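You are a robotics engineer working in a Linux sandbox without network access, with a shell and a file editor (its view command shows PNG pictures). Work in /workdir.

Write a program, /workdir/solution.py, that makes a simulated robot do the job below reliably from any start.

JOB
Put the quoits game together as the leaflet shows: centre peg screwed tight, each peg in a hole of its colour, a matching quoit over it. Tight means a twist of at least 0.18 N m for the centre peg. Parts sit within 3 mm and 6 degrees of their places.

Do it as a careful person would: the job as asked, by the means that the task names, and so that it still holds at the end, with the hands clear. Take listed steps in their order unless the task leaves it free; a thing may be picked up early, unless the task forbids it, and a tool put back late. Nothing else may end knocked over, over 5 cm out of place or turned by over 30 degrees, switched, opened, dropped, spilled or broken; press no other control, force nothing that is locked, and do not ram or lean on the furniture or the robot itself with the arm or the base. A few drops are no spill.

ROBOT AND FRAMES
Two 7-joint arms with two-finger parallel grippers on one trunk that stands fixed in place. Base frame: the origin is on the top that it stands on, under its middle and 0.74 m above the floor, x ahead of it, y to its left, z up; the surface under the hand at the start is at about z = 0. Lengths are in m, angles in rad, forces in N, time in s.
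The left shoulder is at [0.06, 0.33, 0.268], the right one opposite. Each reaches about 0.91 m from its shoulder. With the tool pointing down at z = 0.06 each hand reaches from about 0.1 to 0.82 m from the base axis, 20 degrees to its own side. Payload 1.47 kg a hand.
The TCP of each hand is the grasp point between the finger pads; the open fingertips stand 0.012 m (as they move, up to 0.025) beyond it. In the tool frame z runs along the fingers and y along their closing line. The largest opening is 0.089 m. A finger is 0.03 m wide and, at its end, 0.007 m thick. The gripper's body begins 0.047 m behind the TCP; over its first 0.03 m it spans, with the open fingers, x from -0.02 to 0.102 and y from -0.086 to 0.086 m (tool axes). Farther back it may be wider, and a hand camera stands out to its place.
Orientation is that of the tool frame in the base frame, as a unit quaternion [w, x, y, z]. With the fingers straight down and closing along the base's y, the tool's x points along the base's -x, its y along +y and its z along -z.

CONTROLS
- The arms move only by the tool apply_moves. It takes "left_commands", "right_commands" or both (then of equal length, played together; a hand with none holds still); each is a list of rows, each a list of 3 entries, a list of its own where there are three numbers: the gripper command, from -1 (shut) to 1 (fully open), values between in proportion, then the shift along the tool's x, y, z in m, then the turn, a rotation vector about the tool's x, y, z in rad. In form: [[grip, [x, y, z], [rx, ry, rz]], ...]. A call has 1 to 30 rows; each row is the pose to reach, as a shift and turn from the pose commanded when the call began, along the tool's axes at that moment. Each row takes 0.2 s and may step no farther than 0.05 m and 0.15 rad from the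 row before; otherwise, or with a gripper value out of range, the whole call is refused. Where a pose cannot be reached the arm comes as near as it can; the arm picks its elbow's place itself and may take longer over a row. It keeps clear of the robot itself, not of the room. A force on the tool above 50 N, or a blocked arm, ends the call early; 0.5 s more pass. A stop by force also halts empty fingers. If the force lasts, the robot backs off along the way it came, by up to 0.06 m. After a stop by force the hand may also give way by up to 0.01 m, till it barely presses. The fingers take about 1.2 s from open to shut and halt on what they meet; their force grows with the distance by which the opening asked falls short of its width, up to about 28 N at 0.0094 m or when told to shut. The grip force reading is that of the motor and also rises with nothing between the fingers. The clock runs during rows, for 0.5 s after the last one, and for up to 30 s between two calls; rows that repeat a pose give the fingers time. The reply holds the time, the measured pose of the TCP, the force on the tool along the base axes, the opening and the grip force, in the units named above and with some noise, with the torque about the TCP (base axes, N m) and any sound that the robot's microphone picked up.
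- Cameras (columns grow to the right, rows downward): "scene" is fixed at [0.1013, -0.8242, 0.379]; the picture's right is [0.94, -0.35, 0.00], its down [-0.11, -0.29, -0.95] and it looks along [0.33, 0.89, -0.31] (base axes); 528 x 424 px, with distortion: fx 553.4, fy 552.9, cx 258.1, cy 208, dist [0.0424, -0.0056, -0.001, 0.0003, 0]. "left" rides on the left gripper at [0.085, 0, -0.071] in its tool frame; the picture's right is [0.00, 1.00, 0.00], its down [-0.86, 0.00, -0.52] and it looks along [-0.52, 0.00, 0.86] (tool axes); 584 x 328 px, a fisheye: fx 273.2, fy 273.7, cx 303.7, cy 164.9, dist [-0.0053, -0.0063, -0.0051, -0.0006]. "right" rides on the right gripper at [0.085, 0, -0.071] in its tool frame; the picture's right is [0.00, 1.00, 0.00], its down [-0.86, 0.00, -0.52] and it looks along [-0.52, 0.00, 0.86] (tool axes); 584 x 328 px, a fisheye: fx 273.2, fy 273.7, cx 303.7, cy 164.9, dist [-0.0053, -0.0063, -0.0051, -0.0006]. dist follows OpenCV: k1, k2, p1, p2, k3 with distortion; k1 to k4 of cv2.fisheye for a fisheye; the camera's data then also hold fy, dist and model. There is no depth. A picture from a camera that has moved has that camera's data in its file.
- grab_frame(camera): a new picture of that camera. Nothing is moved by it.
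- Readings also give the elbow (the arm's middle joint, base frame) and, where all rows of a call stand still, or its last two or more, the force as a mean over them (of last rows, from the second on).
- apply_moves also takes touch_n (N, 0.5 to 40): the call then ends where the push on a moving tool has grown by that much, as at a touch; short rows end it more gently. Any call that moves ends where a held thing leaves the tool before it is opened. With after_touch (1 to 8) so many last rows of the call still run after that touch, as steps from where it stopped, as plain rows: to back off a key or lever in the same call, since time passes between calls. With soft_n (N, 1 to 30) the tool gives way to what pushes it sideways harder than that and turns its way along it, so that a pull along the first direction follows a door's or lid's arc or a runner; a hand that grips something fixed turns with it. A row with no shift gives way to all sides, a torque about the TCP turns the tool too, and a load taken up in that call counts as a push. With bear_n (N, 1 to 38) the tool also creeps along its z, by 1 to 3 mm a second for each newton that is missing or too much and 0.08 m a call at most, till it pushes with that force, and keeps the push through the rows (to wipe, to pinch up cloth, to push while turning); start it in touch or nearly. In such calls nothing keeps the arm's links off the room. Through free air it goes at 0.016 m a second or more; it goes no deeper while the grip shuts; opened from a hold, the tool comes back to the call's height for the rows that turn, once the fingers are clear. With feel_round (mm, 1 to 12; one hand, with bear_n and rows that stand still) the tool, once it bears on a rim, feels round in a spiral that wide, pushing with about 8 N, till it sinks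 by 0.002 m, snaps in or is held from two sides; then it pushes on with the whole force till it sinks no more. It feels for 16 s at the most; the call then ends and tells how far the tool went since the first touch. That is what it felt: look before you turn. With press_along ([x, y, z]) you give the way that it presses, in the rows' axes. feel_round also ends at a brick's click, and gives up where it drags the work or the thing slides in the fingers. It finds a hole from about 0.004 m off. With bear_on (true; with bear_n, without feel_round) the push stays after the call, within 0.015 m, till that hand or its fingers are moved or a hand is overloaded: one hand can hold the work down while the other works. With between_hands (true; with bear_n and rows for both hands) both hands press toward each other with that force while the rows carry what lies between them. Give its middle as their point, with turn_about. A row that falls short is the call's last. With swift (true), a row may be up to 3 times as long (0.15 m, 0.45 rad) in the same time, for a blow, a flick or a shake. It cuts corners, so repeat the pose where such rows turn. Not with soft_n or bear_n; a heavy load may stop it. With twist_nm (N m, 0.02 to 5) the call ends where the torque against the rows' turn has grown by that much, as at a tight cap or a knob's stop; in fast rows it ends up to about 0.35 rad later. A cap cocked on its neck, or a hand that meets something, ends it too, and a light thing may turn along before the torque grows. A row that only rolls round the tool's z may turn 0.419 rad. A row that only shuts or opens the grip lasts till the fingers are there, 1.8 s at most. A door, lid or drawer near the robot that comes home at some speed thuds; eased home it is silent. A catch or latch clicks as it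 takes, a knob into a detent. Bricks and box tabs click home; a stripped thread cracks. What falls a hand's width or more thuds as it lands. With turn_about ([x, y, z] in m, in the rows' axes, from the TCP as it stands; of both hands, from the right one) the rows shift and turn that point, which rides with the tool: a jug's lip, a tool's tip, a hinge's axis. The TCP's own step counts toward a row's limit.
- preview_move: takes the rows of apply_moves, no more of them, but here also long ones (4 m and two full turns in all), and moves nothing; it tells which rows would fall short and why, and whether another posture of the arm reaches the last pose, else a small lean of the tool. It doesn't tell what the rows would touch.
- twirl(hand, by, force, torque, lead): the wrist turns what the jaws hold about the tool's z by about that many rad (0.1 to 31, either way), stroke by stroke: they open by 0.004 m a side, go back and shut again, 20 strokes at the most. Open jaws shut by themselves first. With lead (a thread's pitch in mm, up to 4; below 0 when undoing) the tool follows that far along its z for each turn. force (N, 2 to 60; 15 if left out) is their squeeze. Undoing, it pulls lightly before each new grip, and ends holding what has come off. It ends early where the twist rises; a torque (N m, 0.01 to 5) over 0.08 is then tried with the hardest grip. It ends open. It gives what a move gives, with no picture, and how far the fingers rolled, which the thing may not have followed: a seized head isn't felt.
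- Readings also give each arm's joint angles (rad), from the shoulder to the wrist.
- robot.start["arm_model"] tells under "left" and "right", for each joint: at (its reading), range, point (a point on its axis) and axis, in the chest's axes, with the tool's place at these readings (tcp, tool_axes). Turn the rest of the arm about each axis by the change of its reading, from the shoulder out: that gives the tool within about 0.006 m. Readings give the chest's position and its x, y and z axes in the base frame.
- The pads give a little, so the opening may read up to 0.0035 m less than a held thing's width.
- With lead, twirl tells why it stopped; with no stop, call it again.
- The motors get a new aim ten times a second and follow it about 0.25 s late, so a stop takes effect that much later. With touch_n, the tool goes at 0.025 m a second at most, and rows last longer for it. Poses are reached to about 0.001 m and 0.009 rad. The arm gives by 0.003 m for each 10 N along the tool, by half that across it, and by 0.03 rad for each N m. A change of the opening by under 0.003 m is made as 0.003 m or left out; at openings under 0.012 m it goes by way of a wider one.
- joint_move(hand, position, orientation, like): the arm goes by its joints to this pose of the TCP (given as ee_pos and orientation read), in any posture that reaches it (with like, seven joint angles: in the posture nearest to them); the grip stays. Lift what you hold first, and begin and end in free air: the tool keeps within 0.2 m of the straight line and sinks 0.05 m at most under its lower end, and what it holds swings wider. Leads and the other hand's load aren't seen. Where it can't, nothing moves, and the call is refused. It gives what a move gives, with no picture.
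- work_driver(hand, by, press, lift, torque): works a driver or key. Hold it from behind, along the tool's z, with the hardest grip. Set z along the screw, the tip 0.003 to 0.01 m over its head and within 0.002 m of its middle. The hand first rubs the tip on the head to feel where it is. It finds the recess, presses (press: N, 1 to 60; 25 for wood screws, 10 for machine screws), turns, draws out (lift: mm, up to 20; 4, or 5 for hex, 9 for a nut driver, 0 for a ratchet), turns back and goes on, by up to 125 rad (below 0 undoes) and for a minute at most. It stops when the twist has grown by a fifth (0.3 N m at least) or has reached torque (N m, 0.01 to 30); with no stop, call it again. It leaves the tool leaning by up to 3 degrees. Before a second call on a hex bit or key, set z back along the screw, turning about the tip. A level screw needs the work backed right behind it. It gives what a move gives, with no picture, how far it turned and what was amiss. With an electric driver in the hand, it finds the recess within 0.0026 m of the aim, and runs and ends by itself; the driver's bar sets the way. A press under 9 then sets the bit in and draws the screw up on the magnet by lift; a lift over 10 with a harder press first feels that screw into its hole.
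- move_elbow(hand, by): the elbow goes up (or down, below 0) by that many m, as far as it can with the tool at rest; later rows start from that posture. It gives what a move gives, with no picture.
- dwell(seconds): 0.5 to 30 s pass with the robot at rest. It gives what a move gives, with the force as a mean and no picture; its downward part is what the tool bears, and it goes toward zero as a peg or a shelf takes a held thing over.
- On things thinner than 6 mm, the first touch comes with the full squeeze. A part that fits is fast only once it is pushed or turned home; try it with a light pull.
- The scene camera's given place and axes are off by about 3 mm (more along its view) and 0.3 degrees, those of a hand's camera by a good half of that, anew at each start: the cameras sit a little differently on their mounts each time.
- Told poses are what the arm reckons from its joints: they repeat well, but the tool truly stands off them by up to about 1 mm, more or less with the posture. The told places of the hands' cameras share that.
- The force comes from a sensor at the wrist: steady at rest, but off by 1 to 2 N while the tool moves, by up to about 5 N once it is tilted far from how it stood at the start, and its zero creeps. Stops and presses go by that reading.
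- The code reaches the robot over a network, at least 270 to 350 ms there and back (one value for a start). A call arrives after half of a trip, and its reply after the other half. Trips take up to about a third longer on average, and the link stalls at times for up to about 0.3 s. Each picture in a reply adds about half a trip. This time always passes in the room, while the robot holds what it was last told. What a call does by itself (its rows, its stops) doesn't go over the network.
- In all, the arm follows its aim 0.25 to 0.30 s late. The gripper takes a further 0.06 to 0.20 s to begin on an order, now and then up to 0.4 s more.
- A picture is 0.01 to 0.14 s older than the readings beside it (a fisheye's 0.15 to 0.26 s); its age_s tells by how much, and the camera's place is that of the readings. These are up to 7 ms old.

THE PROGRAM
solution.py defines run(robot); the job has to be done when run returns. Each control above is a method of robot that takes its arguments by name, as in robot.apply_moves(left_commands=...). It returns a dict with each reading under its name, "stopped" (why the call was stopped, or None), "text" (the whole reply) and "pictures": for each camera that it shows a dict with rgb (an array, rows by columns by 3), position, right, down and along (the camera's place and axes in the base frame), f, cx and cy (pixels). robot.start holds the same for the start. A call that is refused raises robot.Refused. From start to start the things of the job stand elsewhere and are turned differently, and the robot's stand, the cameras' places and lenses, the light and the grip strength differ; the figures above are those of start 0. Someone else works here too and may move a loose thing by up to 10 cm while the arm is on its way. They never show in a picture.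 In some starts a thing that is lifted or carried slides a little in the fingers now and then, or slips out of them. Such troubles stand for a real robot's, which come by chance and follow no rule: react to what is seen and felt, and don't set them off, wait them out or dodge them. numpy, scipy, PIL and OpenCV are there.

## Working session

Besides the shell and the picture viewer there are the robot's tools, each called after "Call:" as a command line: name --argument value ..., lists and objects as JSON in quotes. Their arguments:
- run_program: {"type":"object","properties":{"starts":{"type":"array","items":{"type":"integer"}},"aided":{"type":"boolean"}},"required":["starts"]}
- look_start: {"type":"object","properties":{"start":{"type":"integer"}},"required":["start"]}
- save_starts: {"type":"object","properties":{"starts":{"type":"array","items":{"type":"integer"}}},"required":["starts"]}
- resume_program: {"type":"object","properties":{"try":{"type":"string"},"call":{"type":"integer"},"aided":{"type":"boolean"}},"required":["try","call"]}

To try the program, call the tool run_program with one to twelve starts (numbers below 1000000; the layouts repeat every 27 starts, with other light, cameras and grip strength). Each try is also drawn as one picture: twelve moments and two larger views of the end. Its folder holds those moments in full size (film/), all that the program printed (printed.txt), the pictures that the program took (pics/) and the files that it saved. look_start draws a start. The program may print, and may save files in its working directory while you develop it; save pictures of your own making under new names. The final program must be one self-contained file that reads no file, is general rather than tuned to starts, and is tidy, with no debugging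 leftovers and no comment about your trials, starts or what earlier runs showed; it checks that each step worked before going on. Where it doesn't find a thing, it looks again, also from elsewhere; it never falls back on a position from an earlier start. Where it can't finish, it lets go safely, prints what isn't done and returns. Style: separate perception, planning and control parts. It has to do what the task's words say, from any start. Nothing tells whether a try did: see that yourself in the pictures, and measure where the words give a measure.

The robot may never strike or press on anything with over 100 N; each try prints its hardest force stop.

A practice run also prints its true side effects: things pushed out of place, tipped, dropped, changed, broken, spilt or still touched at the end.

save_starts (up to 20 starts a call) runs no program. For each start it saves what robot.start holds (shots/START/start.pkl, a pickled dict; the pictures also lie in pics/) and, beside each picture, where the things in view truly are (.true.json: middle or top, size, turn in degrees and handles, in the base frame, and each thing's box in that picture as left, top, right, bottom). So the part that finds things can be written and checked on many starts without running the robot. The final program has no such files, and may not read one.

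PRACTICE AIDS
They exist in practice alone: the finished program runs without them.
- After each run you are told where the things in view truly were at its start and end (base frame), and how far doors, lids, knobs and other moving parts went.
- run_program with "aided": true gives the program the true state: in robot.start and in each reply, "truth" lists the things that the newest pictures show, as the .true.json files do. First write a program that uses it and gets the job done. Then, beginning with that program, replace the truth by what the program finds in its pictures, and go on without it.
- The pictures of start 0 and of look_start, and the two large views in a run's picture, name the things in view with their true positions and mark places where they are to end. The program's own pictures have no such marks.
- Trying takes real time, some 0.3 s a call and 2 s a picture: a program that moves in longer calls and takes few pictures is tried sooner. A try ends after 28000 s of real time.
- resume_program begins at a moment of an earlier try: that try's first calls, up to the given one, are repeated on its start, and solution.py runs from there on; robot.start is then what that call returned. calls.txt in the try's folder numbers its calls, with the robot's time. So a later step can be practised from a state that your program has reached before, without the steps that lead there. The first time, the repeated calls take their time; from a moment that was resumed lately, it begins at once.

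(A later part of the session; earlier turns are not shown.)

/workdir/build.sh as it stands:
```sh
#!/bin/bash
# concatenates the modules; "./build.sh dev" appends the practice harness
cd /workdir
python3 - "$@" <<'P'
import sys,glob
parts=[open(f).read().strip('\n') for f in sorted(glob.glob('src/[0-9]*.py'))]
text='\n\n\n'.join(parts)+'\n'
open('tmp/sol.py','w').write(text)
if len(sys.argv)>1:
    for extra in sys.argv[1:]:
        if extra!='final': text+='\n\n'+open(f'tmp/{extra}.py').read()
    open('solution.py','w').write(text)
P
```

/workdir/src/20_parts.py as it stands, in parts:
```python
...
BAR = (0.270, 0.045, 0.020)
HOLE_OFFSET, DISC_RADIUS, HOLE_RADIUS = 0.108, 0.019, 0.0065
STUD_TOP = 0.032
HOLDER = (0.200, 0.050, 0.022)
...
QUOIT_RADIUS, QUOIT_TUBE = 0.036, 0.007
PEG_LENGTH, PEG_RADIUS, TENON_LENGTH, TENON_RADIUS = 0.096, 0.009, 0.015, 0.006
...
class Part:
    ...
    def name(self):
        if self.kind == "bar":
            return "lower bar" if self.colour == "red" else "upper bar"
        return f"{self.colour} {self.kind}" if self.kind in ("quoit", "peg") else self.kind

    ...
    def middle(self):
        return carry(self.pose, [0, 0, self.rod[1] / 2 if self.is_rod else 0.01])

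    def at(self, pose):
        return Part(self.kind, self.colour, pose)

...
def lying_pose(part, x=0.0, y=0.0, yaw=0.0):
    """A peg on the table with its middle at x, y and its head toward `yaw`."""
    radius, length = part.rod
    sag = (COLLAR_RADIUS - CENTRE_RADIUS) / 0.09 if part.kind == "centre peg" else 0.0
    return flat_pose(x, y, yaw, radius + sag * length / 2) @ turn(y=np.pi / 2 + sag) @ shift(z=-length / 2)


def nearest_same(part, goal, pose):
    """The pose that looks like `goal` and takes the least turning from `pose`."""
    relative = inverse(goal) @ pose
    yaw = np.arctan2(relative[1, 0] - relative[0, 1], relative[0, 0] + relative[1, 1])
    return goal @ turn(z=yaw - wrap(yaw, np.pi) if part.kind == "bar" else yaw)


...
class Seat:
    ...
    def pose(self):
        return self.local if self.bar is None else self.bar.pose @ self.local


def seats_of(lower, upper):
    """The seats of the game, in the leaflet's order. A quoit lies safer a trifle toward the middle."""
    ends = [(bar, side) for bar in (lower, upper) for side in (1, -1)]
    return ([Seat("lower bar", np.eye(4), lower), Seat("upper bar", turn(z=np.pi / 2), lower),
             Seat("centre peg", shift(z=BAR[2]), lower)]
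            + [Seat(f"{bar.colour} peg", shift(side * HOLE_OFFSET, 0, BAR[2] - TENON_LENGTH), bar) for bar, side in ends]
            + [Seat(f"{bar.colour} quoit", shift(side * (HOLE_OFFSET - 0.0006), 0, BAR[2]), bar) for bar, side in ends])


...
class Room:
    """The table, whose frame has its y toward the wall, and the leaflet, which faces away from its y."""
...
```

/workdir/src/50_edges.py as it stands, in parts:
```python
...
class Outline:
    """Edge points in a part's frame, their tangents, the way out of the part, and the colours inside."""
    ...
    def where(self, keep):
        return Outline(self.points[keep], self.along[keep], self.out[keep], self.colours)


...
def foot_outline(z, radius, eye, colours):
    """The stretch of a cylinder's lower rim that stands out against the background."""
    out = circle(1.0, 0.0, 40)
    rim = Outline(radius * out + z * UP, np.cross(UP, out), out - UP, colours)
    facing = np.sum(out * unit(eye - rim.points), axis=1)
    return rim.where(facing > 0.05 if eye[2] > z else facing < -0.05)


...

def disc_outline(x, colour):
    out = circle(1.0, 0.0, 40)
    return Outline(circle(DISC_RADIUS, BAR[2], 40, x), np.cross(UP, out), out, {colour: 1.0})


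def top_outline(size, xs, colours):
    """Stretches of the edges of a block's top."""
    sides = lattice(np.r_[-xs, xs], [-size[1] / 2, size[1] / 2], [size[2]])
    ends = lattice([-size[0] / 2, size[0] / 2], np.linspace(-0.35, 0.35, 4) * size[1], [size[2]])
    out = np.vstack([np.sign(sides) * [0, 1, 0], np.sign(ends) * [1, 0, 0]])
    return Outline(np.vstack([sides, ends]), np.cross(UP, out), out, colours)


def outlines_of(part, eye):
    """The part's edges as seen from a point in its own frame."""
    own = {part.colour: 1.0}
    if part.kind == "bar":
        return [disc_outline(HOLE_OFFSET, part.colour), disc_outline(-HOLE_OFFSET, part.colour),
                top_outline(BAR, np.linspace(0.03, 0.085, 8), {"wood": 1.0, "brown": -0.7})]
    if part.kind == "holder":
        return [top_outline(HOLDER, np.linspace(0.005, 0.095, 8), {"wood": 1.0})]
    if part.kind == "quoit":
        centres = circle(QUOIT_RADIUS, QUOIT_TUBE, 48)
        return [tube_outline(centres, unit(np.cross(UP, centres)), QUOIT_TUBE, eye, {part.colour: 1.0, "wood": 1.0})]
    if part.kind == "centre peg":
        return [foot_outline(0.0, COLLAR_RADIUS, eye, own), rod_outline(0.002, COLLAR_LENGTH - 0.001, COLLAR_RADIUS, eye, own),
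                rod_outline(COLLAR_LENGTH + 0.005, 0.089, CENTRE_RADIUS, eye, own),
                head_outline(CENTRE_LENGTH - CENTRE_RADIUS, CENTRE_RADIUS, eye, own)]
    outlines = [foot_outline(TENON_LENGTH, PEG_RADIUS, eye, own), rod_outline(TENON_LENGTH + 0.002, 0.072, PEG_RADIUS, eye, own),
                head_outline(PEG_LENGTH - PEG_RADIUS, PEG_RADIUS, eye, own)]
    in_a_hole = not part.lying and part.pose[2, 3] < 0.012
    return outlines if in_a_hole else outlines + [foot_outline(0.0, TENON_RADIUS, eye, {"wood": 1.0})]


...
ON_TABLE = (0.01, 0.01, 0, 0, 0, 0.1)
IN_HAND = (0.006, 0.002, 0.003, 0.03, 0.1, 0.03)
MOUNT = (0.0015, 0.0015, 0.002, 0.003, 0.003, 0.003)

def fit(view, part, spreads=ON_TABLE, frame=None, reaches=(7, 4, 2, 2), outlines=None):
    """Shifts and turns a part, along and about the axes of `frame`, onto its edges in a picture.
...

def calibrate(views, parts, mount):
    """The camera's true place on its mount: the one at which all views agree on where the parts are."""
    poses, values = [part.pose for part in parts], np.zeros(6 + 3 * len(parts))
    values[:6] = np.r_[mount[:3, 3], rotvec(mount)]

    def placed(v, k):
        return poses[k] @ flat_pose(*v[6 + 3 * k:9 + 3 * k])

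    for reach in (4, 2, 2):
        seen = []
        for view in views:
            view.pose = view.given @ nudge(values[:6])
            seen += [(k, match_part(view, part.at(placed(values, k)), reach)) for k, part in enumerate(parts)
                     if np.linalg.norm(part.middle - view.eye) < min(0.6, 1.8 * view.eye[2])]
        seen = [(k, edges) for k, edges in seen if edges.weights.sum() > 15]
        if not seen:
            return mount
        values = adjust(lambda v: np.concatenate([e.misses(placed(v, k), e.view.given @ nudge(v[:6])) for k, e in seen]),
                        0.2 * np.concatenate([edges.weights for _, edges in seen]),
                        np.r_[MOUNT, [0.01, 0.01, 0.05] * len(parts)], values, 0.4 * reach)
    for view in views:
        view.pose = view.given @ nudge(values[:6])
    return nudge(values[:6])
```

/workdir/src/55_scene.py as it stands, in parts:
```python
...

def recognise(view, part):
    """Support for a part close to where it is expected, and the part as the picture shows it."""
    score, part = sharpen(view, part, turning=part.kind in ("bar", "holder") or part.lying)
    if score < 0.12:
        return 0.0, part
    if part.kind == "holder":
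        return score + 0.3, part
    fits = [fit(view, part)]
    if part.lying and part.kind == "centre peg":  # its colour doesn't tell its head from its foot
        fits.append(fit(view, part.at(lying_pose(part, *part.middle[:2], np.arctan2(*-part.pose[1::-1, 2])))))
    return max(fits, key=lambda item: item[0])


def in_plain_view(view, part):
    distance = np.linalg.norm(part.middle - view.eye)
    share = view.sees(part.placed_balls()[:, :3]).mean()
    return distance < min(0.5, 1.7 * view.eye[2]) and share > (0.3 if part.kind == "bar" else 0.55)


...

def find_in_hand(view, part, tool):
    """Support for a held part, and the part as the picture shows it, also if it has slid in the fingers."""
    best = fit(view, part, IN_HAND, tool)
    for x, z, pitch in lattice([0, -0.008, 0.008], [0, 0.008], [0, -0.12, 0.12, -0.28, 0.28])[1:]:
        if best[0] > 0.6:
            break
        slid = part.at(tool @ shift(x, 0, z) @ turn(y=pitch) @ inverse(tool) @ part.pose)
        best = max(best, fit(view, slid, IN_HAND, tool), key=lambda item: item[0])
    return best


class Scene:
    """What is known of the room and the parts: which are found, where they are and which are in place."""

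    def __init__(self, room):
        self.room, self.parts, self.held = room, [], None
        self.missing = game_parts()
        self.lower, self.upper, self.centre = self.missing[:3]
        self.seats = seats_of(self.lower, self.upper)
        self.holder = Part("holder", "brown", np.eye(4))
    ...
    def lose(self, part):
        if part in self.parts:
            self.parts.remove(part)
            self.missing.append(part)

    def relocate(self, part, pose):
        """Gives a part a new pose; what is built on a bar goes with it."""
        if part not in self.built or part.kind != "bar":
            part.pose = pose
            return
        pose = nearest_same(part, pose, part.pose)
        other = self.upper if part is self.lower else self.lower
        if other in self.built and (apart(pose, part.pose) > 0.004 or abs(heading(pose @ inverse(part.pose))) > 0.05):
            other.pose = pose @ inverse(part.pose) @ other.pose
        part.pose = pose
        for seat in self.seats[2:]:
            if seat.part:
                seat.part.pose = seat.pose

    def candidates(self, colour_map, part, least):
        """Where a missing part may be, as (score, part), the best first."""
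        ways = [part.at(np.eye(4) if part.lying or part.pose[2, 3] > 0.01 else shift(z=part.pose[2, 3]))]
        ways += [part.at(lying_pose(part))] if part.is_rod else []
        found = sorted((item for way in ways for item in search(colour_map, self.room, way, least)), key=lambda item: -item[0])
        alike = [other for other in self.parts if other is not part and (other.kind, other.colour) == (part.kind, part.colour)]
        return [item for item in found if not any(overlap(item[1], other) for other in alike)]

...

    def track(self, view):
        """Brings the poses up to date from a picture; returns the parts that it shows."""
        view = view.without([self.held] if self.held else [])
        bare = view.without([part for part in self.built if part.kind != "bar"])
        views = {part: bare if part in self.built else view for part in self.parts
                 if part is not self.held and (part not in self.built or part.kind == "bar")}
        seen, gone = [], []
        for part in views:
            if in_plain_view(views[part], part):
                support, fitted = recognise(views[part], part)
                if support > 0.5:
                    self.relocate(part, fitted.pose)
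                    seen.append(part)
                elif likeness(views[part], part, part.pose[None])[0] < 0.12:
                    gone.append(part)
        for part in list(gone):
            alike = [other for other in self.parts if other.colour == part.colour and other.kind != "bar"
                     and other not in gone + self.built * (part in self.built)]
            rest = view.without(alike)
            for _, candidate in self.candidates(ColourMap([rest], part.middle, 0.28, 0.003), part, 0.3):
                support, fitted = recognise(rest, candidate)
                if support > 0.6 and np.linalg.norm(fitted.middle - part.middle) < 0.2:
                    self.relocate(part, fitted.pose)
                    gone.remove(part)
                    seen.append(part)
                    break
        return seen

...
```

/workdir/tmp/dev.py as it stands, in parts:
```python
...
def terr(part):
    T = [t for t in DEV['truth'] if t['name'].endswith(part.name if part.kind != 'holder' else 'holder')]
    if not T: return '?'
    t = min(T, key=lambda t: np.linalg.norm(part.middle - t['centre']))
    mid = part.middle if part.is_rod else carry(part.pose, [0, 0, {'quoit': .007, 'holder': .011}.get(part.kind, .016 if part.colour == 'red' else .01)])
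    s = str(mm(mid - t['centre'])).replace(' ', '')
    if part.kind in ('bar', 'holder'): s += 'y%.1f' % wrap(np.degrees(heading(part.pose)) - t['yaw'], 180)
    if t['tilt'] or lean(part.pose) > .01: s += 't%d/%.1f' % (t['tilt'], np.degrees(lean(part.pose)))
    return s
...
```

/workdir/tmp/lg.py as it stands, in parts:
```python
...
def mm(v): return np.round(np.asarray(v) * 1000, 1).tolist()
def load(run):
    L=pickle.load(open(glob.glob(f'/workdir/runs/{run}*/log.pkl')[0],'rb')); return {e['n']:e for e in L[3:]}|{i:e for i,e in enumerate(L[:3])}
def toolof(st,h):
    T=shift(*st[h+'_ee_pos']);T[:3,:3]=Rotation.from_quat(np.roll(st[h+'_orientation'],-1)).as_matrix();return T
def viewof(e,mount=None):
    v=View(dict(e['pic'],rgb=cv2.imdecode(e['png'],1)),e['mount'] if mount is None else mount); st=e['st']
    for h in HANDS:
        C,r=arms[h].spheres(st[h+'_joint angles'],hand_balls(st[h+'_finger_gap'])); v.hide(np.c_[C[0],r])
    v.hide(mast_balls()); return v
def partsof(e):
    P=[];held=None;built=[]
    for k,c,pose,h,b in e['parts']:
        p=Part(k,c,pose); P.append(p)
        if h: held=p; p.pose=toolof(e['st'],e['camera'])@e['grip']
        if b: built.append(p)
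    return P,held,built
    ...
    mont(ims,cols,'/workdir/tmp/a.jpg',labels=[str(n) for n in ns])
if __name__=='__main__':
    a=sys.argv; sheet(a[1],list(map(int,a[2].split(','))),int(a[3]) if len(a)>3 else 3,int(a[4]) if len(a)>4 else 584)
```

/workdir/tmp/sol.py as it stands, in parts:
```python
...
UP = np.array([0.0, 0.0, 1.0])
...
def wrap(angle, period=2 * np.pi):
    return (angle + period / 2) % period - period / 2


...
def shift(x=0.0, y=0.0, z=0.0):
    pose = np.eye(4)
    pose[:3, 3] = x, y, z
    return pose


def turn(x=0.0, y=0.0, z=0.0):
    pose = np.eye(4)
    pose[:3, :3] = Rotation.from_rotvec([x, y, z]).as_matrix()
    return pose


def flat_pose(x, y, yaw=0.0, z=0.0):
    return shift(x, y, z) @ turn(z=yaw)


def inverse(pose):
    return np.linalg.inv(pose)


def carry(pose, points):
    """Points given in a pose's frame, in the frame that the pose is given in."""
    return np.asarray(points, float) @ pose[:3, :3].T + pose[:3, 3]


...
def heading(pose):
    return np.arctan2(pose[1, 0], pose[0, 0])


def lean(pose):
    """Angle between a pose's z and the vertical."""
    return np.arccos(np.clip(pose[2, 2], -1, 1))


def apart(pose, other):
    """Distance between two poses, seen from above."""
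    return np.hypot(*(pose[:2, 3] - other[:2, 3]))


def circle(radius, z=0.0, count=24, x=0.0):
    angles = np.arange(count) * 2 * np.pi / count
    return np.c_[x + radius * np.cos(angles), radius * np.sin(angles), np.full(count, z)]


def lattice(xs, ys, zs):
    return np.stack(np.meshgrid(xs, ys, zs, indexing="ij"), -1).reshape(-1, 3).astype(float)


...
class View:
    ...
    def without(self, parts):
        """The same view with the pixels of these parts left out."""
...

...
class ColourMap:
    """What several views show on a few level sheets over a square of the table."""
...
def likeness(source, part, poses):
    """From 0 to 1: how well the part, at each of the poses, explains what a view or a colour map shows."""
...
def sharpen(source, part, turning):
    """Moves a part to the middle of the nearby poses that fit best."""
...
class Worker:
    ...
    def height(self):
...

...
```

View /workdir/tmp/a.jpg

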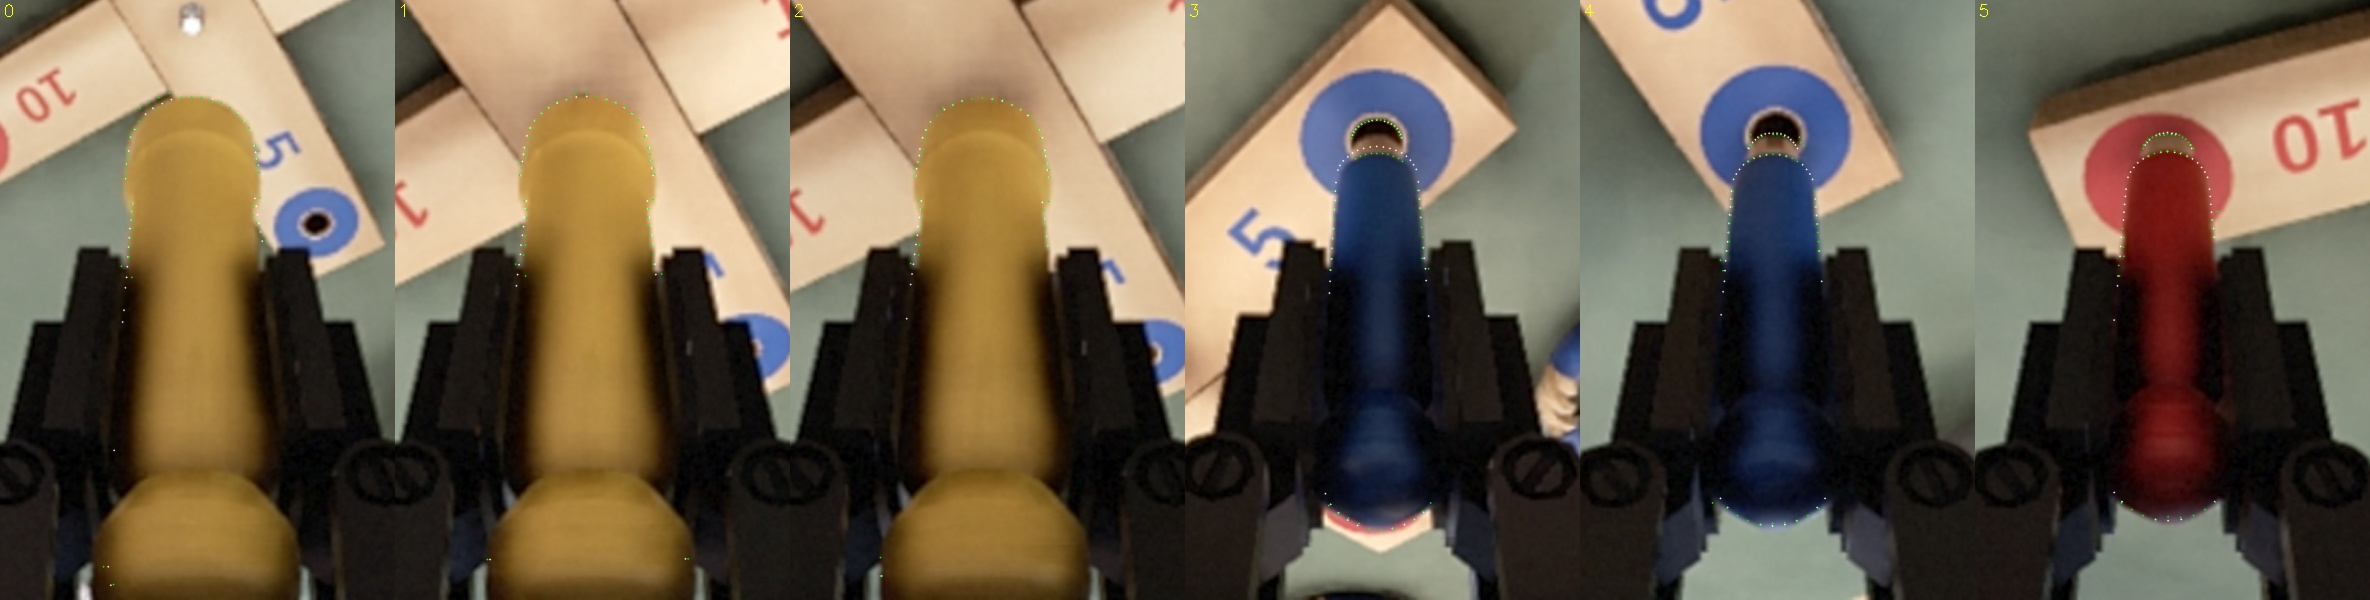

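```bash
cd /workdir && cp -r src /tmp/src_012 && python3 - <<'E'
import re
def sub(f,a,b,n=1):
    s=open(f).read(); assert s.count(a)>=1,(f,a); assert n==0 or s.count(a)==n,(f,a,s.count(a)); open(f,'w').write(s.replace(a,b))
sub('src/20_parts.py','''HOLE_OFFSET, DISC_RADIUS, HOLE_RADIUS = 0.108, 0.019, 0.0065
STUD_TOP = 0.032''','''HOLE_OFFSET, DISC_RADIUS = 0.108, 0.0188
STUD_TOP, STUD_HOLE_RADIUS = 0.032, 0.0045''')
sub('src/20_parts.py','(HOLE_OFFSET - 0.0006)','(HOLE_OFFSET - 0.0008)')
f='src/50_edges.py'
sub(f,'''def disc_outline(x, colour):
    out = circle(1.0, 0.0, 40)
    return Outline(circle(DISC_RADIUS, BAR[2], 40, x), np.cross(UP, out), out, {colour: 1.0})
''','''def disc_outline(x, colour):
    out = circle(1.0, 0.0, 40)
    return Outline(circle(DISC_RADIUS, BAR[2], 40, x), np.cross(UP, out), out, {colour: 1.0})


def stud_hole_outline():
    out = -circle(1.0, 0.0, 20)
    return Outline(circle(STUD_HOLE_RADIUS, BAR[2], 20), np.cross(UP, out), out, {"wood": 1.0, "brown": -1.0})
''')
sub(f,'''        return [disc_outline(HOLE_OFFSET, part.colour), disc_outline(-HOLE_OFFSET, part.colour),
                top_outline(BAR, np.linspace(0.03, 0.085, 8), {"wood": 1.0, "brown": -0.7})]
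    if part.kind == "holder":
        return [top_outline(HOLDER, np.linspace(0.005, 0.095, 8), {"wood": 1.0})]
''','''        hole = [stud_hole_outline()] if part.name == "upper bar" and part.pose[2, 3] > 0.015 else []
        return hole + [disc_outline(HOLE_OFFSET, part.colour), disc_outline(-HOLE_OFFSET, part.colour),
                       top_outline(BAR, np.linspace(0.03, 0.085, 8), {"wood": 1.0, "brown": -0.7})]
    if part.kind == "holder":
        outline = top_outline(HOLDER, np.linspace(0.005, 0.095, 8), {"mat": -1.0})
        outline.points[np.sum(outline.out * (eye - outline.points), axis=1) > 0, 2] = 0  # the foot of the sides in view
        return [outline]
''')
sub(f,'''    in_a_hole = not part.lying and part.pose[2, 3] < 0.012
    return outlines if in_a_hole else outlines + [foot_outline(0.0, TENON_RADIUS, eye, {"wood": 1.0})]
''','''    return outlines + [foot_outline(0.0, TENON_RADIUS, eye, {"wood": 1.0})] * int(part.lying)
''')
sub(f,'''IN_HAND = (0.006, 0.002, 0.003, 0.03, 0.1, 0.03)
''','''NEAR_TABLE = (0.01, 0.01, 0.002, 0.002, 0.002, 0.1)
IN_HAND = (0.006, 0.002, 0.003, 0.03, 0.1, 0.03)
ROD_IN_HAND = (0.003, 0.002, 0.002, 0.01, 0.03, 0.01)
''')
sub(f,'''def calibrate(views''','''def along_sight(view, pose, point, height):
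    """Slides a pose along the line of sight through one of its points, until that point is at this height.

    A picture tells directions far better than distances. Two things that are placed in this way
    share the camera's errors, so that these drop out of the way from one to the other.
    """
    place = carry(pose, point)
    return shift(*(place - view.eye) * (height - place[2]) / (place[2] - view.eye[2])) @ pose


def fit_bar(view, bar, point, reaches=(7, 4, 2, 2)):
    """Like `fit`, for a bar on the table, with the best accuracy at one point of its top."""
    support, found = fit(view, bar, NEAR_TABLE, reaches=reaches)
    x, y, _ = carry(along_sight(view, found.pose, point, BAR[2]), point)
    return support, bar.at(flat_pose(x, y, heading(found.pose)) @ shift(-point[0], -point[1]))


def calibrate(views''')

f='src/55_scene.py'
s=open(f).read()
a=s.index('def recognise'); b=s.index('def in_plain_view')
s=s[:a]+'''def recognise(view, part):
    """Support for a part close to where it is expected, and the part as the picture shows it."""
    score, part = sharpen(view, part, turning=part.kind in ("bar", "holder") or part.lying)
    if score < 0.12:
        return 0.0, part
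    if part.kind == "bar":
        return fit_bar(view, part, BAR[2] * UP)
    fits = [fit(view, part)]
    if part.lying and part.kind == "centre peg":  # its colour doesn't tell its head from its foot
        fits.append(fit(view, part.at(lying_pose(part, *part.middle[:2], np.arctan2(*-part.pose[1::-1, 2])))))
    return max(fits, key=lambda item: item[0])


'''+s[b:]
a=s.index('def find_in_hand'); b=s.index('class Scene')
s=s[:a]+'''def find_in_hand(view, part, tool):
    """Support for a held part, and the part as the picture shows it, also if it has slid in the fingers."""
    spreads, best = ROD_IN_HAND if part.is_rod else IN_HAND, (0.0, part)
    for x, z, pitch in lattice([0, -0.008, 0.008], [0, 0.008], [0, -0.12, 0.12, -0.28, 0.28]):
        slid = part.at(tool @ shift(x, 0, z) @ turn(y=pitch) @ inverse(tool) @ part.pose)
        best = max(best, fit(view, slid, spreads, tool), key=lambda item: item[0])
        if best[0] > 0.6:
            break
    support, found = best
    point = {"bar": BAR[2], "quoit": QUOIT_TUBE, "peg": TENON_LENGTH, "centre peg": 0.0}[part.kind] * UP
    expected = carry(part.pose, point)[2]
    if abs(carry(found.pose, point)[2] - expected) < 0.0035 and part.kind != "bar":
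        found = found.at(along_sight(view, found.pose, point, expected))
    return support, found


'''+s[b:]
a=s.index('        pose = nearest_same(part, pose, part.pose)'); b=s.index('        for seat in self.seats[2:]:')
s=s[:a]+'''        part.pose = nearest_same(part, pose, part.pose)
        other = self.upper if part is self.lower else self.lower
        if other in self.built:
            askew = wrap(heading(other.pose) - heading(pose) - np.pi / 2, np.pi)
            other.pose = flat_pose(*pose[:2, 3], heading(other.pose) - askew + np.clip(askew, -NOTCH_PLAY, NOTCH_PLAY))
'''+s[b:]
a=s.index('    def track(')
s=s[:a]+'''    def track(self, view, wanted=None):
        """Brings the poses of the flat parts, and of the wanted one, up to date; returns those that the picture shows."""
        view = view.without([self.held] if self.held else [])
        bare = view.without([part for part in self.built if part.kind != "bar"])
        seen = []
        for part in sorted(self.parts, key=lambda part: part is wanted):
            own = bare if part in self.built else view
            passed_over = part is self.held or part.kind != "bar" and (part in self.built or part.is_rod and not part.lying)
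            if part not in self.parts or part is not wanted and (passed_over or not in_plain_view(own, part)):
                continue
            support, found = recognise(own, part)
            if support < 0.5 and (part is wanted or likeness(own, part, part.pose[None])[0] < 0.12):
                support, found = self.find_moved(view, part)
            if support >= 0.5:
                if part is self.holder and np.abs(nearest_same(part, found.pose, part.pose) - part.pose).max() > 0.15:
                    self.lose_pegs_in_holder()
                self.relocate(part, found.pose)
                seen.append(part)
        return seen

    def find_moved(self, view, part):
        """Like `recognise`, for a part that somebody may have moved."""
        view = view.without([other for other in self.parts if other.colour == part.colour and other.kind != "bar"
                             and other is not part and not (other in self.built and part in self.built)])
        for _, candidate in self.candidates(ColourMap([view], part.middle, 0.28, 0.003), part, 0.3):
            support, found = recognise(view, candidate)
            if support > 0.6 and np.linalg.norm(found.middle - part.middle) < 0.2:
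                return support, found
        return 0.0, part

    def lose_pegs_in_holder(self):
        for part in self.loose:
            if part.kind == "peg" and self.over_holder(part):
                self.lose(part)

    def over_holder(self, part):
        local = np.abs(carry(inverse(self.holder.pose), part.middle))
        return self.holder in self.parts and local[0] < HOLDER[0] / 2 and local[1] < HOLDER[1] / 2

    def measure_seat(self, view, seat):
        """Fits the bar that carries a seat, and at a peg's hole the disc round it, to a close picture."""
        view = view.without([part for part in self.parts if part is self.held or part.is_rod or part.kind == "quoit"])
        x = HOLE_OFFSET * np.sign(seat.local[0, 3])
        support, bar = fit_bar(view, seat.bar, np.array([x, 0, BAR[2]]), (5, 3, 2, 2))
        if support > 0.5 and x:
            _, bar = fit(view, bar, (0.001, 0.001, 0, 0, 0, 0), reaches=(2, 2), outlines=[disc_outline(x, bar.colour)])
        if support > 0.5:
            self.relocate(seat.bar, bar.pose)
        return support > 0.5

    def find_seated(self, view, seat):
        """Support for the part of a seat, and the part as the picture shows it."""
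        part = seat.part.at(seat.pose)
        if part.kind == "bar":
            return recognise(view.without([other for other in self.built if other.kind != "bar"]), part)
        view = view.without([other for other in self.built if other.is_rod and other is not seat.part])
        eye, outlines = carry(inverse(part.pose), view.eye), []
        for outline in outlines_of(part, eye):  # edges in front of the disc, which has their colour, don't show
            behind = eye + (outline.points - eye) * (view.eye[2] - BAR[2]) / (eye[2] - outline.points[:, 2:])
            outlines.append(outline.where(np.hypot(*behind[:, :2].T) > DISC_RADIUS + 0.002))
        spreads = (0.0005, 0.0005, 0, 0.1, 0.1, 0) if part.is_rod else (0.01, 0.01, 0, 0, 0, 0)
        return fit(view, part, spreads, seat.pose, (10, 6, 3, 2, 2), outlines)

    def is_in_place(self, seat, part):
        if part.is_rod:
            return lean(part.pose) < np.radians(6) and apart(part.pose, seat.pose) < 0.003
        square = part.kind == "quoit" or abs(wrap(heading(part.pose) - heading(seat.pose), np.pi)) < np.radians(4)
        return square and apart(part.pose, seat.pose) < (0.0018 if part.kind == "quoit" else 0.003)
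'''
open(f,'w').write(s)
sub('src/20_parts.py','STUD_TOP, STUD_HOLE_RADIUS = 0.032, 0.0045','STUD_TOP, STUD_HOLE_RADIUS = 0.032, 0.0045\nNOTCH_PLAY = 0.03  # how far the crossed bars can turn against each other')
E
./build.sh; cat > tmp/c6.py <<'E'
from lg import *
def scene_of(e):
    sc=Scene(Room(*e['room'])); P,held,built=partsof(e); pool=list(sc.missing); m={}
    for p in P:
        q=next(q for q in pool if (q.kind,q.colour)==(p.kind,p.colour)); pool.remove(q); sc.missing.remove(q); q.pose=p.pose; sc.parts.append(q); m[p]=q
    sc.held=m.get(held)
    for p in sorted(built,key=lambda p:p.kind!='bar'):
        seat=min([s for s in sc.seats if s.name==p.name and not s.part],key=lambda s:apart(s.pose,p.pose)); seat.part=m[p]
    return sc
def terr(e,part):
    T = [t for t in e['truth'] if t['name'].endswith(part.name if part.kind != 'holder' else 'holder')]
    if not T: return '?'
    t = min(T, key=lambda t: np.linalg.norm(part.middle - t['centre']))
    mid = part.middle if part.is_rod else carry(part.pose, [0, 0, {'quoit': .007, 'holder': .011}.get(part.kind, .016 if part.colour == 'red' else .01)])
    s = str(mm(mid - t['centre'])).replace(' ', '')
    if part.kind in ('bar', 'holder'): s += 'y%.1f' % wrap(np.degrees(heading(part.pose)) - t['yaw'], 180)
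    if t['tilt'] or lean(part.pose) > .01: s += 't%d/%.1f' % (t['tilt'], np.degrees(lean(part.pose)))
    return s
def short(p): return ''.join(w[0] for w in p.name.split())
if __name__=='__main__':
  L=load('012')
  for n in (12,13,14,15,16,23,24,35,36,37,38,39,40,44,45,46,48,49,56,57,58,60,61,62,64,65,163,168,169):
    e=L[n]; v=viewof(e); sc=scene_of(e); t=time.time()
    seen=sc.track(v); print(n,'%.1fs'%(time.time()-t),' '.join(short(p)+terr(e,p) for p in seen))
    if sc.held and sc.held.kind=='bar':
        tool=toolof(e['st'],e['camera']); s,f=find_in_hand(v,sc.held,tool); ok=sc.measure_seat(v,sc.seats[1])
        print('     held %.2f'%s,terr(e,f),'seat',ok,terr(e,sc.lower),'offset',mm((f.pose-sc.seats[1].pose)[:3,3]))
    for seat in sc.seats[2:]:
        if seat.part and in_plain_view(v,seat.part):
            ok=sc.measure_seat(v,seat); s,f=sc.find_seated(v,seat); print('     seated',seat.name,ok,'%.2f'%s,mm((f.pose-seat.pose)[:2,3]),terr(e,f))
E
cd tmp; python3 c6.py
```

```text
12 0.2s ub[0.8,-0.2,0.0]y-0.7 cp[2.1,-0.6,0.3]t92/91.3 h[2.4,0.0,-0.0]y-0.5
13 0.1s lb[-0.7,0.2,0.0]y0.3 bq[-1.6,-0.4,-0.0]
     held 0.86 [0.3,0.4,1.3]y-0.1 seat True [-0.7,0.2,0.0]y0.3 offset [-1.0, 0.1, 106.3]
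14 0.1s lb[-0.8,-0.1,0.0]y0.3
     held 0.95 [-0.3,-0.3,1.6]y-0.6t1/0.2 seat True [-0.8,-0.1,0.0]y0.3 offset [2.5, -0.2, 34.6]
15 0.1s lb[-0.8,-0.1,0.0]y0.3
     held 0.97 [0.0,0.4,1.9]y-0.6 seat True [-0.8,-0.1,0.0]y0.3 offset [0.8, 1.5, 29.9]
16 0.1s lb[-0.6,-0.1,0.0]y0.3
     held 0.97 [-0.0,-0.4,1.3]y-0.7 seat True [-0.6,-0.0,0.0]y0.3 offset [0.6, 1.7, 29.3]
23 0.1s lb[0.0,1.2,0.0]y0.3
     held 0.95 [-0.3,1.4,1.7]y-0.7t0/0.7 seat True [0.0,1.2,0.0]y0.3 offset [-3.2, 0.2, 33.7]
24 0.1s lb[0.1,1.8,0.0]y0.3
     held 0.94 [-0.7,1.5,1.3]y-0.3 seat True [0.1,1.8,0.0]y0.3 offset [-0.8, 0.7, 30.3]
35 0.3s lb[-1.2,-0.6,0.0]y0.2 cp[0.6,-1.0,0.3]t92/91.3 bq[-0.3,-1.6,0.0]
     held 0.91 [-0.0,-0.1,1.6]y0.0t0/0.6 seat True [-1.3,-0.6,0.0]y0.2 offset [2.3, 2.5, 106.6]
36 0.1s lb[-2.4,-0.1,0.0]y0.3 bq[-0.0,-1.6,0.0]
     held 0.93 [-0.1,0.5,1.9]y-0.4t1/0.3 seat True [-2.4,-0.1,0.0]y0.3 offset [1.2, -1.4, 35.9]
37 0.4s lb[-0.8,0.9,0.0]y0.1 ub[-1.0,1.0,0.0]y0.1 cp[0.7,0.1,0.3]t92/91.3 bq[-0.1,-1.1,0.0]
38 0.1s cp[-0.2,-1.0,0.3]t92/91.3 h[-0.2,0.1,-0.0]y-0.3
39 0.3s cp[-0.9,1.2,1.3]t91/91.3 h[4.2,0.8,-0.0]y-0.5
40 0.2s cp[0.1,0.3,1.3]t91/91.3 h[4.9,1.1,0.0]y-1.3
44 0.0s h[-1.2,-1.3,-0.0]y-0.5
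45 0.2s lb[-1.1,0.3,0.0]y0.1 ub[-1.1,0.3,0.0]y0.2 bq[-1.9,-0.7,-0.0]
46 0.2s lb[-1.5,0.3,0.0]y0.1 ub[-1.5,0.3,0.0]y0.2 bq[-2.7,-1.7,-0.0]
48 0.2s lb[-0.6,-0.9,0.0]y-0.1 ub[-1.6,0.1,0.0]y-0.1 bq[-2.0,-1.0,-0.0]
49 0.2s lb[-0.6,-0.5,0.0]y-0.1 ub[-1.6,0.5,0.0]y-0.0 bq[-2.0,-0.8,-0.0]
     seated centre peg True 0.88 [-0.0, 0.1] [-3.1,2.3,-4.6]t0/3.1
56 0.1s lb[-2.0,-0.2,0.0]y-0.5 ub[-1.0,-0.2,-0.0]y-0.5
     seated centre peg True 0.88 [-0.1, 0.2] [-4.6,2.3,-0.6]t0/3.4
57 0.1s ub[-0.7,-0.9,0.0]y-0.6 h[0.6,0.0,-0.0]y-0.4
58 0.2s lb[-0.8,1.1,0.0]y-0.2 ub[-0.8,1.1,0.0]y-0.7 rq[-0.6,-0.2,0.0] bq[-0.5,-0.3,0.0]
     seated centre peg True 0.64 [-0.1, 0.0] [-1.8,1.3,-0.5]t0/1.5
60 0.2s lb[-0.6,1.3,0.0]y0.3 ub[-0.6,1.3,-0.0]y0.1 bq[-0.6,0.4,0.0]
     seated centre peg True 0.75 [0.0, -0.1] [-1.0,0.1,-0.5]t0/1.1
61 0.2s rp[-21.4,-56.1,-46.0]t0/90.0 h[-0.1,-0.7,-0.0]y-0.4
62 0.2s lb[-1.1,-0.4,0.0]y0.1 ub[-1.1,-0.4,0.0]y0.3 bq[-1.5,-1.6,-0.0]
     seated centre peg True 0.95 [0.2, -0.1] [-0.3,0.4,-0.5]t0/0.7
64 0.2s lb[-1.0,-0.3,0.0]y-0.9 ub[-1.0,-0.3,0.0]y-0.7 bq[-1.7,-1.6,-0.0]
     seated centre peg True 0.95 [0.3, -0.2] [-0.1,0.5,-0.5]t0/0.7
65 0.0s h[-0.0,-0.5,-0.0]y-0.4
163 0.2s lb[-1.1,-1.6,0.0]y-0.6 ub[-1.1,-1.6,0.0]y0.4 bq[-1.0,-1.5,0.0]
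     seated centre peg True 0.90 [-0.3, -0.0] [-1.6,-2.3,-0.5]t0/0.8
     seated blue peg True 1.00 [0.0, -0.0] [0.2,-2.8,-0.0]t0/0.9
168 0.2s lb[0.7,0.5,0.0]y0.3 ub[0.7,0.5,0.0]y-0.0 rq[-0.6,-1.1,0.0] rq[-1.9,1.4,0.0] bq[0.7,-0.3,0.0]
     seated centre peg True 0.98 [-0.0, 0.2] [1.2,1.5,-0.5]t0/1.1
     seated red peg True 0.00 [-0.0, -0.0] [-14.5,-5.5,-15.4]t0/7.0
     seated blue peg True 1.00 [0.0, 0.0] [-0.8,2.0,-0.0]t0/0.6
     seated blue peg True 1.00 [0.0, -0.0] [1.2,0.5,-0.0]
169 0.0s 
```

```bash
cd /workdir && grep -n "p16[0-3] \|p159 " runs/012_start21/printed.txt | cut -c1-200; grep -n "p4[5-8] " runs/012_start21/printed.txt | cut -c1-200
```

```text
752:[2974 3705 p159 c1676]   in hand 0.61 d [-8.0, 0.4, 4.0] rot [0.1, 5.3, -0.0] origin moved [-0.9, 0.3, 3.6] [-2.0,-6.3,-4.1]t0/5.2
753:[2974 3705 p159 c1676]   track lb[8.9,-7.4,0.0]y-2.2 ub[-1.0,-1.6,0.0]y-0.8 bq[-1.0,-2.0,0.0]
754:[2977 3707 p159 c1677]   q [ 0.7 -0.4 -0.   2.6  0.1  1.   1.8]
755:[2981 3714 p160 c1679]   in hand 0.62 d [6.0, 0.1, 4.9] rot [-0.1, -7.3, -0.0] origin moved [-4.3, 0.2, 4.2] [-1.3,-5.3,-7.9]t6/7.3
756:[2981 3714 p160 c1679]   seat False [8.9,-7.4,0.0]y-2.2 [324.0, 109.8]
757:[2989 3723 p160 c1682]    miss aim [0.0, 0.0] at [-0.1, -0.5] h 12.4
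758:[2995 3731 p160 c1685]    miss aim [0.0, 0.2] at [-0.3, -0.2] h 12.1
759:[3003 3741 p160 c1689]    miss aim [0.2, 0.4] at [-0.3, -0.2] h 12.2
760:[3011 3749 p160 c1693]    miss aim [0.4, 0.2] at [0.2, -0.1] h 12.2
761:[3012 3752 p161 c1695]   in hand 0.64 d [0.1, -0.2, 3.1] rot [0.2, -0.8, 0.0] origin moved [-1.2, -0.4, 3.0] [-1.0,-4.9,-11.2]t2/1.1
762:[3012 3752 p161 c1695]   seat False [8.9,-7.4,0.0]y-2.2 [324.0, 109.8]
763:[3020 3761 p161 c1698]    miss aim [0.2, 0.6] at [0.8, 0.4] h 9.2
764:[3029 3771 p161 c1702]    miss aim [-0.2, 0.6] at [0.1, 1.4] h 9.2
765:[3036 3779 p161 c1705]    miss aim [-0.2, 0.6] at [-0.7, -0.1] h 9.0
766:[3044 3789 p161 c1709]    miss aim [-0.2, 0.6] at [-0.6, 1.4] h 9.0
767:[3046 3792 p162 c1711]   in hand 0.65 d [-0.1, 0.1, 2.3] rot [-0.0, -0.9, -0.0] origin moved [-1.5, 0.2, 2.2] [-1.8,-6.0,-13.2]t2/1.2
768:[3046 3792 p162 c1711]   seat False [8.9,-7.4,0.0]y-2.2 [324.0, 109.8]
769:[3054 3800 p162 c1714]   let go at [324.8, 109.6, 6.8] F [-0.2, -0.6, 0.2]
770:[3058 3808 p163 c1717]   track ub[-1.0,-1.7,0.0]y0.4 bq[-1.0,-1.6,0.0]
771:[3058 3808 p163 c1717]   seated red peg 0.44 off [0.8, 0.5] lean 0.4 [-2.1,-7.4,-15.0]t1/0.4
772:[3058 3808 p163 c1717] TAKE red peg left cost 1.0 at [0.346 0.31  0.048] tilt 0 q [ 0.1 -0.6 -0.   2.7 -0.   1.   0.6]
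173:[ 708  868 p45 c371]   in hand 0.71 d [-0.4, 1.6, -0.2] rot [1.3, 0.6, -0.0] origin moved [0.4, -0.2, -0.2] [-3.1,-1.0,-0.7]t0/1.6
174:[ 708  869 p45 c371]   track lb[-1.0,0.2,0.0]y0.1 ub[-1.0,0.2,0.0]y0.1 rp[0.7,4.0,0.0] bp[0.4,1.6,0.0] bq[-1.9,-0.7,-0.0] h[0.1,-3.5,-0.0]y-0.4 rp[-14.9,81.8,-46.0]t0/90.0
175:[ 710  871 p45 c372]   q [ 0.9 -0.2  0.   2.4  0.   1.   0.3]
176:[ 715  879 p46 c374]   in hand 0.73 d [-3.9, -0.1, 3.1] rot [-0.4, 2.3, -0.0] origin moved [-0.9, 0.4, 3.0] [-5.5,1.5,-3.5]t1/2.2
177:[ 715  879 p46 c374]   seat True [-1.3,-0.1,0.0]y0.1 [296.7, 18.9]
178:[ 720  885 p46 c376]    miss aim [0.0, 0.0] at [-0.3, -0.2] h 28.9
179:[ 726  892 p46 c379]    miss aim [0.2, 0.2] at [0.6, 0.0] h 32.1
180:[ 732  900 p46 c383]    miss aim [-0.2, 0.4] at [-0.0, 0.0] h 32.0
181:[ 738  909 p46 c387]    miss aim [-0.2, 0.6] at [-0.0, 1.0] h 31.5
182:[ 740  912 p47 c389]   in hand 0.65 d [-1.6, -0.1, 2.3] rot [-0.2, 1.8, 0.0] origin moved [0.8, 0.3, 2.3] [-6.2,2.4,-2.3]t3/1.6
183:[ 740  912 p47 c389]   seat True [-1.4,-0.3,0.0]y0.1 [296.6, 18.7]
184:[ 744  918 p47 c391]    miss aim [0.2, -0.8] at [0.0, -0.4] h 29.8
185:[ 752  928 p47 c395]   let go at [296.0, 19.0, 25.7] F [-1.2, 1.0, -0.4]
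186:[ 756  933 p48 c398]   track lb[1.8,-3.8,0.0]y-0.4 ub[-1.5,-0.0,0.0]y-0.1 rp[0.7,3.1,0.0] bp[0.2,1.2,0.0] bq[-2.0,-1.0,-0.0] h[-1.0,-8.5,-0.0]y-0.2
187:[ 756  933 p48 c398]   seated centre peg 0.61 off [-0.0, 1.1] lean 5.0 [-2.2,0.4,-4.7]t0/5.0
188:[ 756  933 p48 c398] SCREW
```

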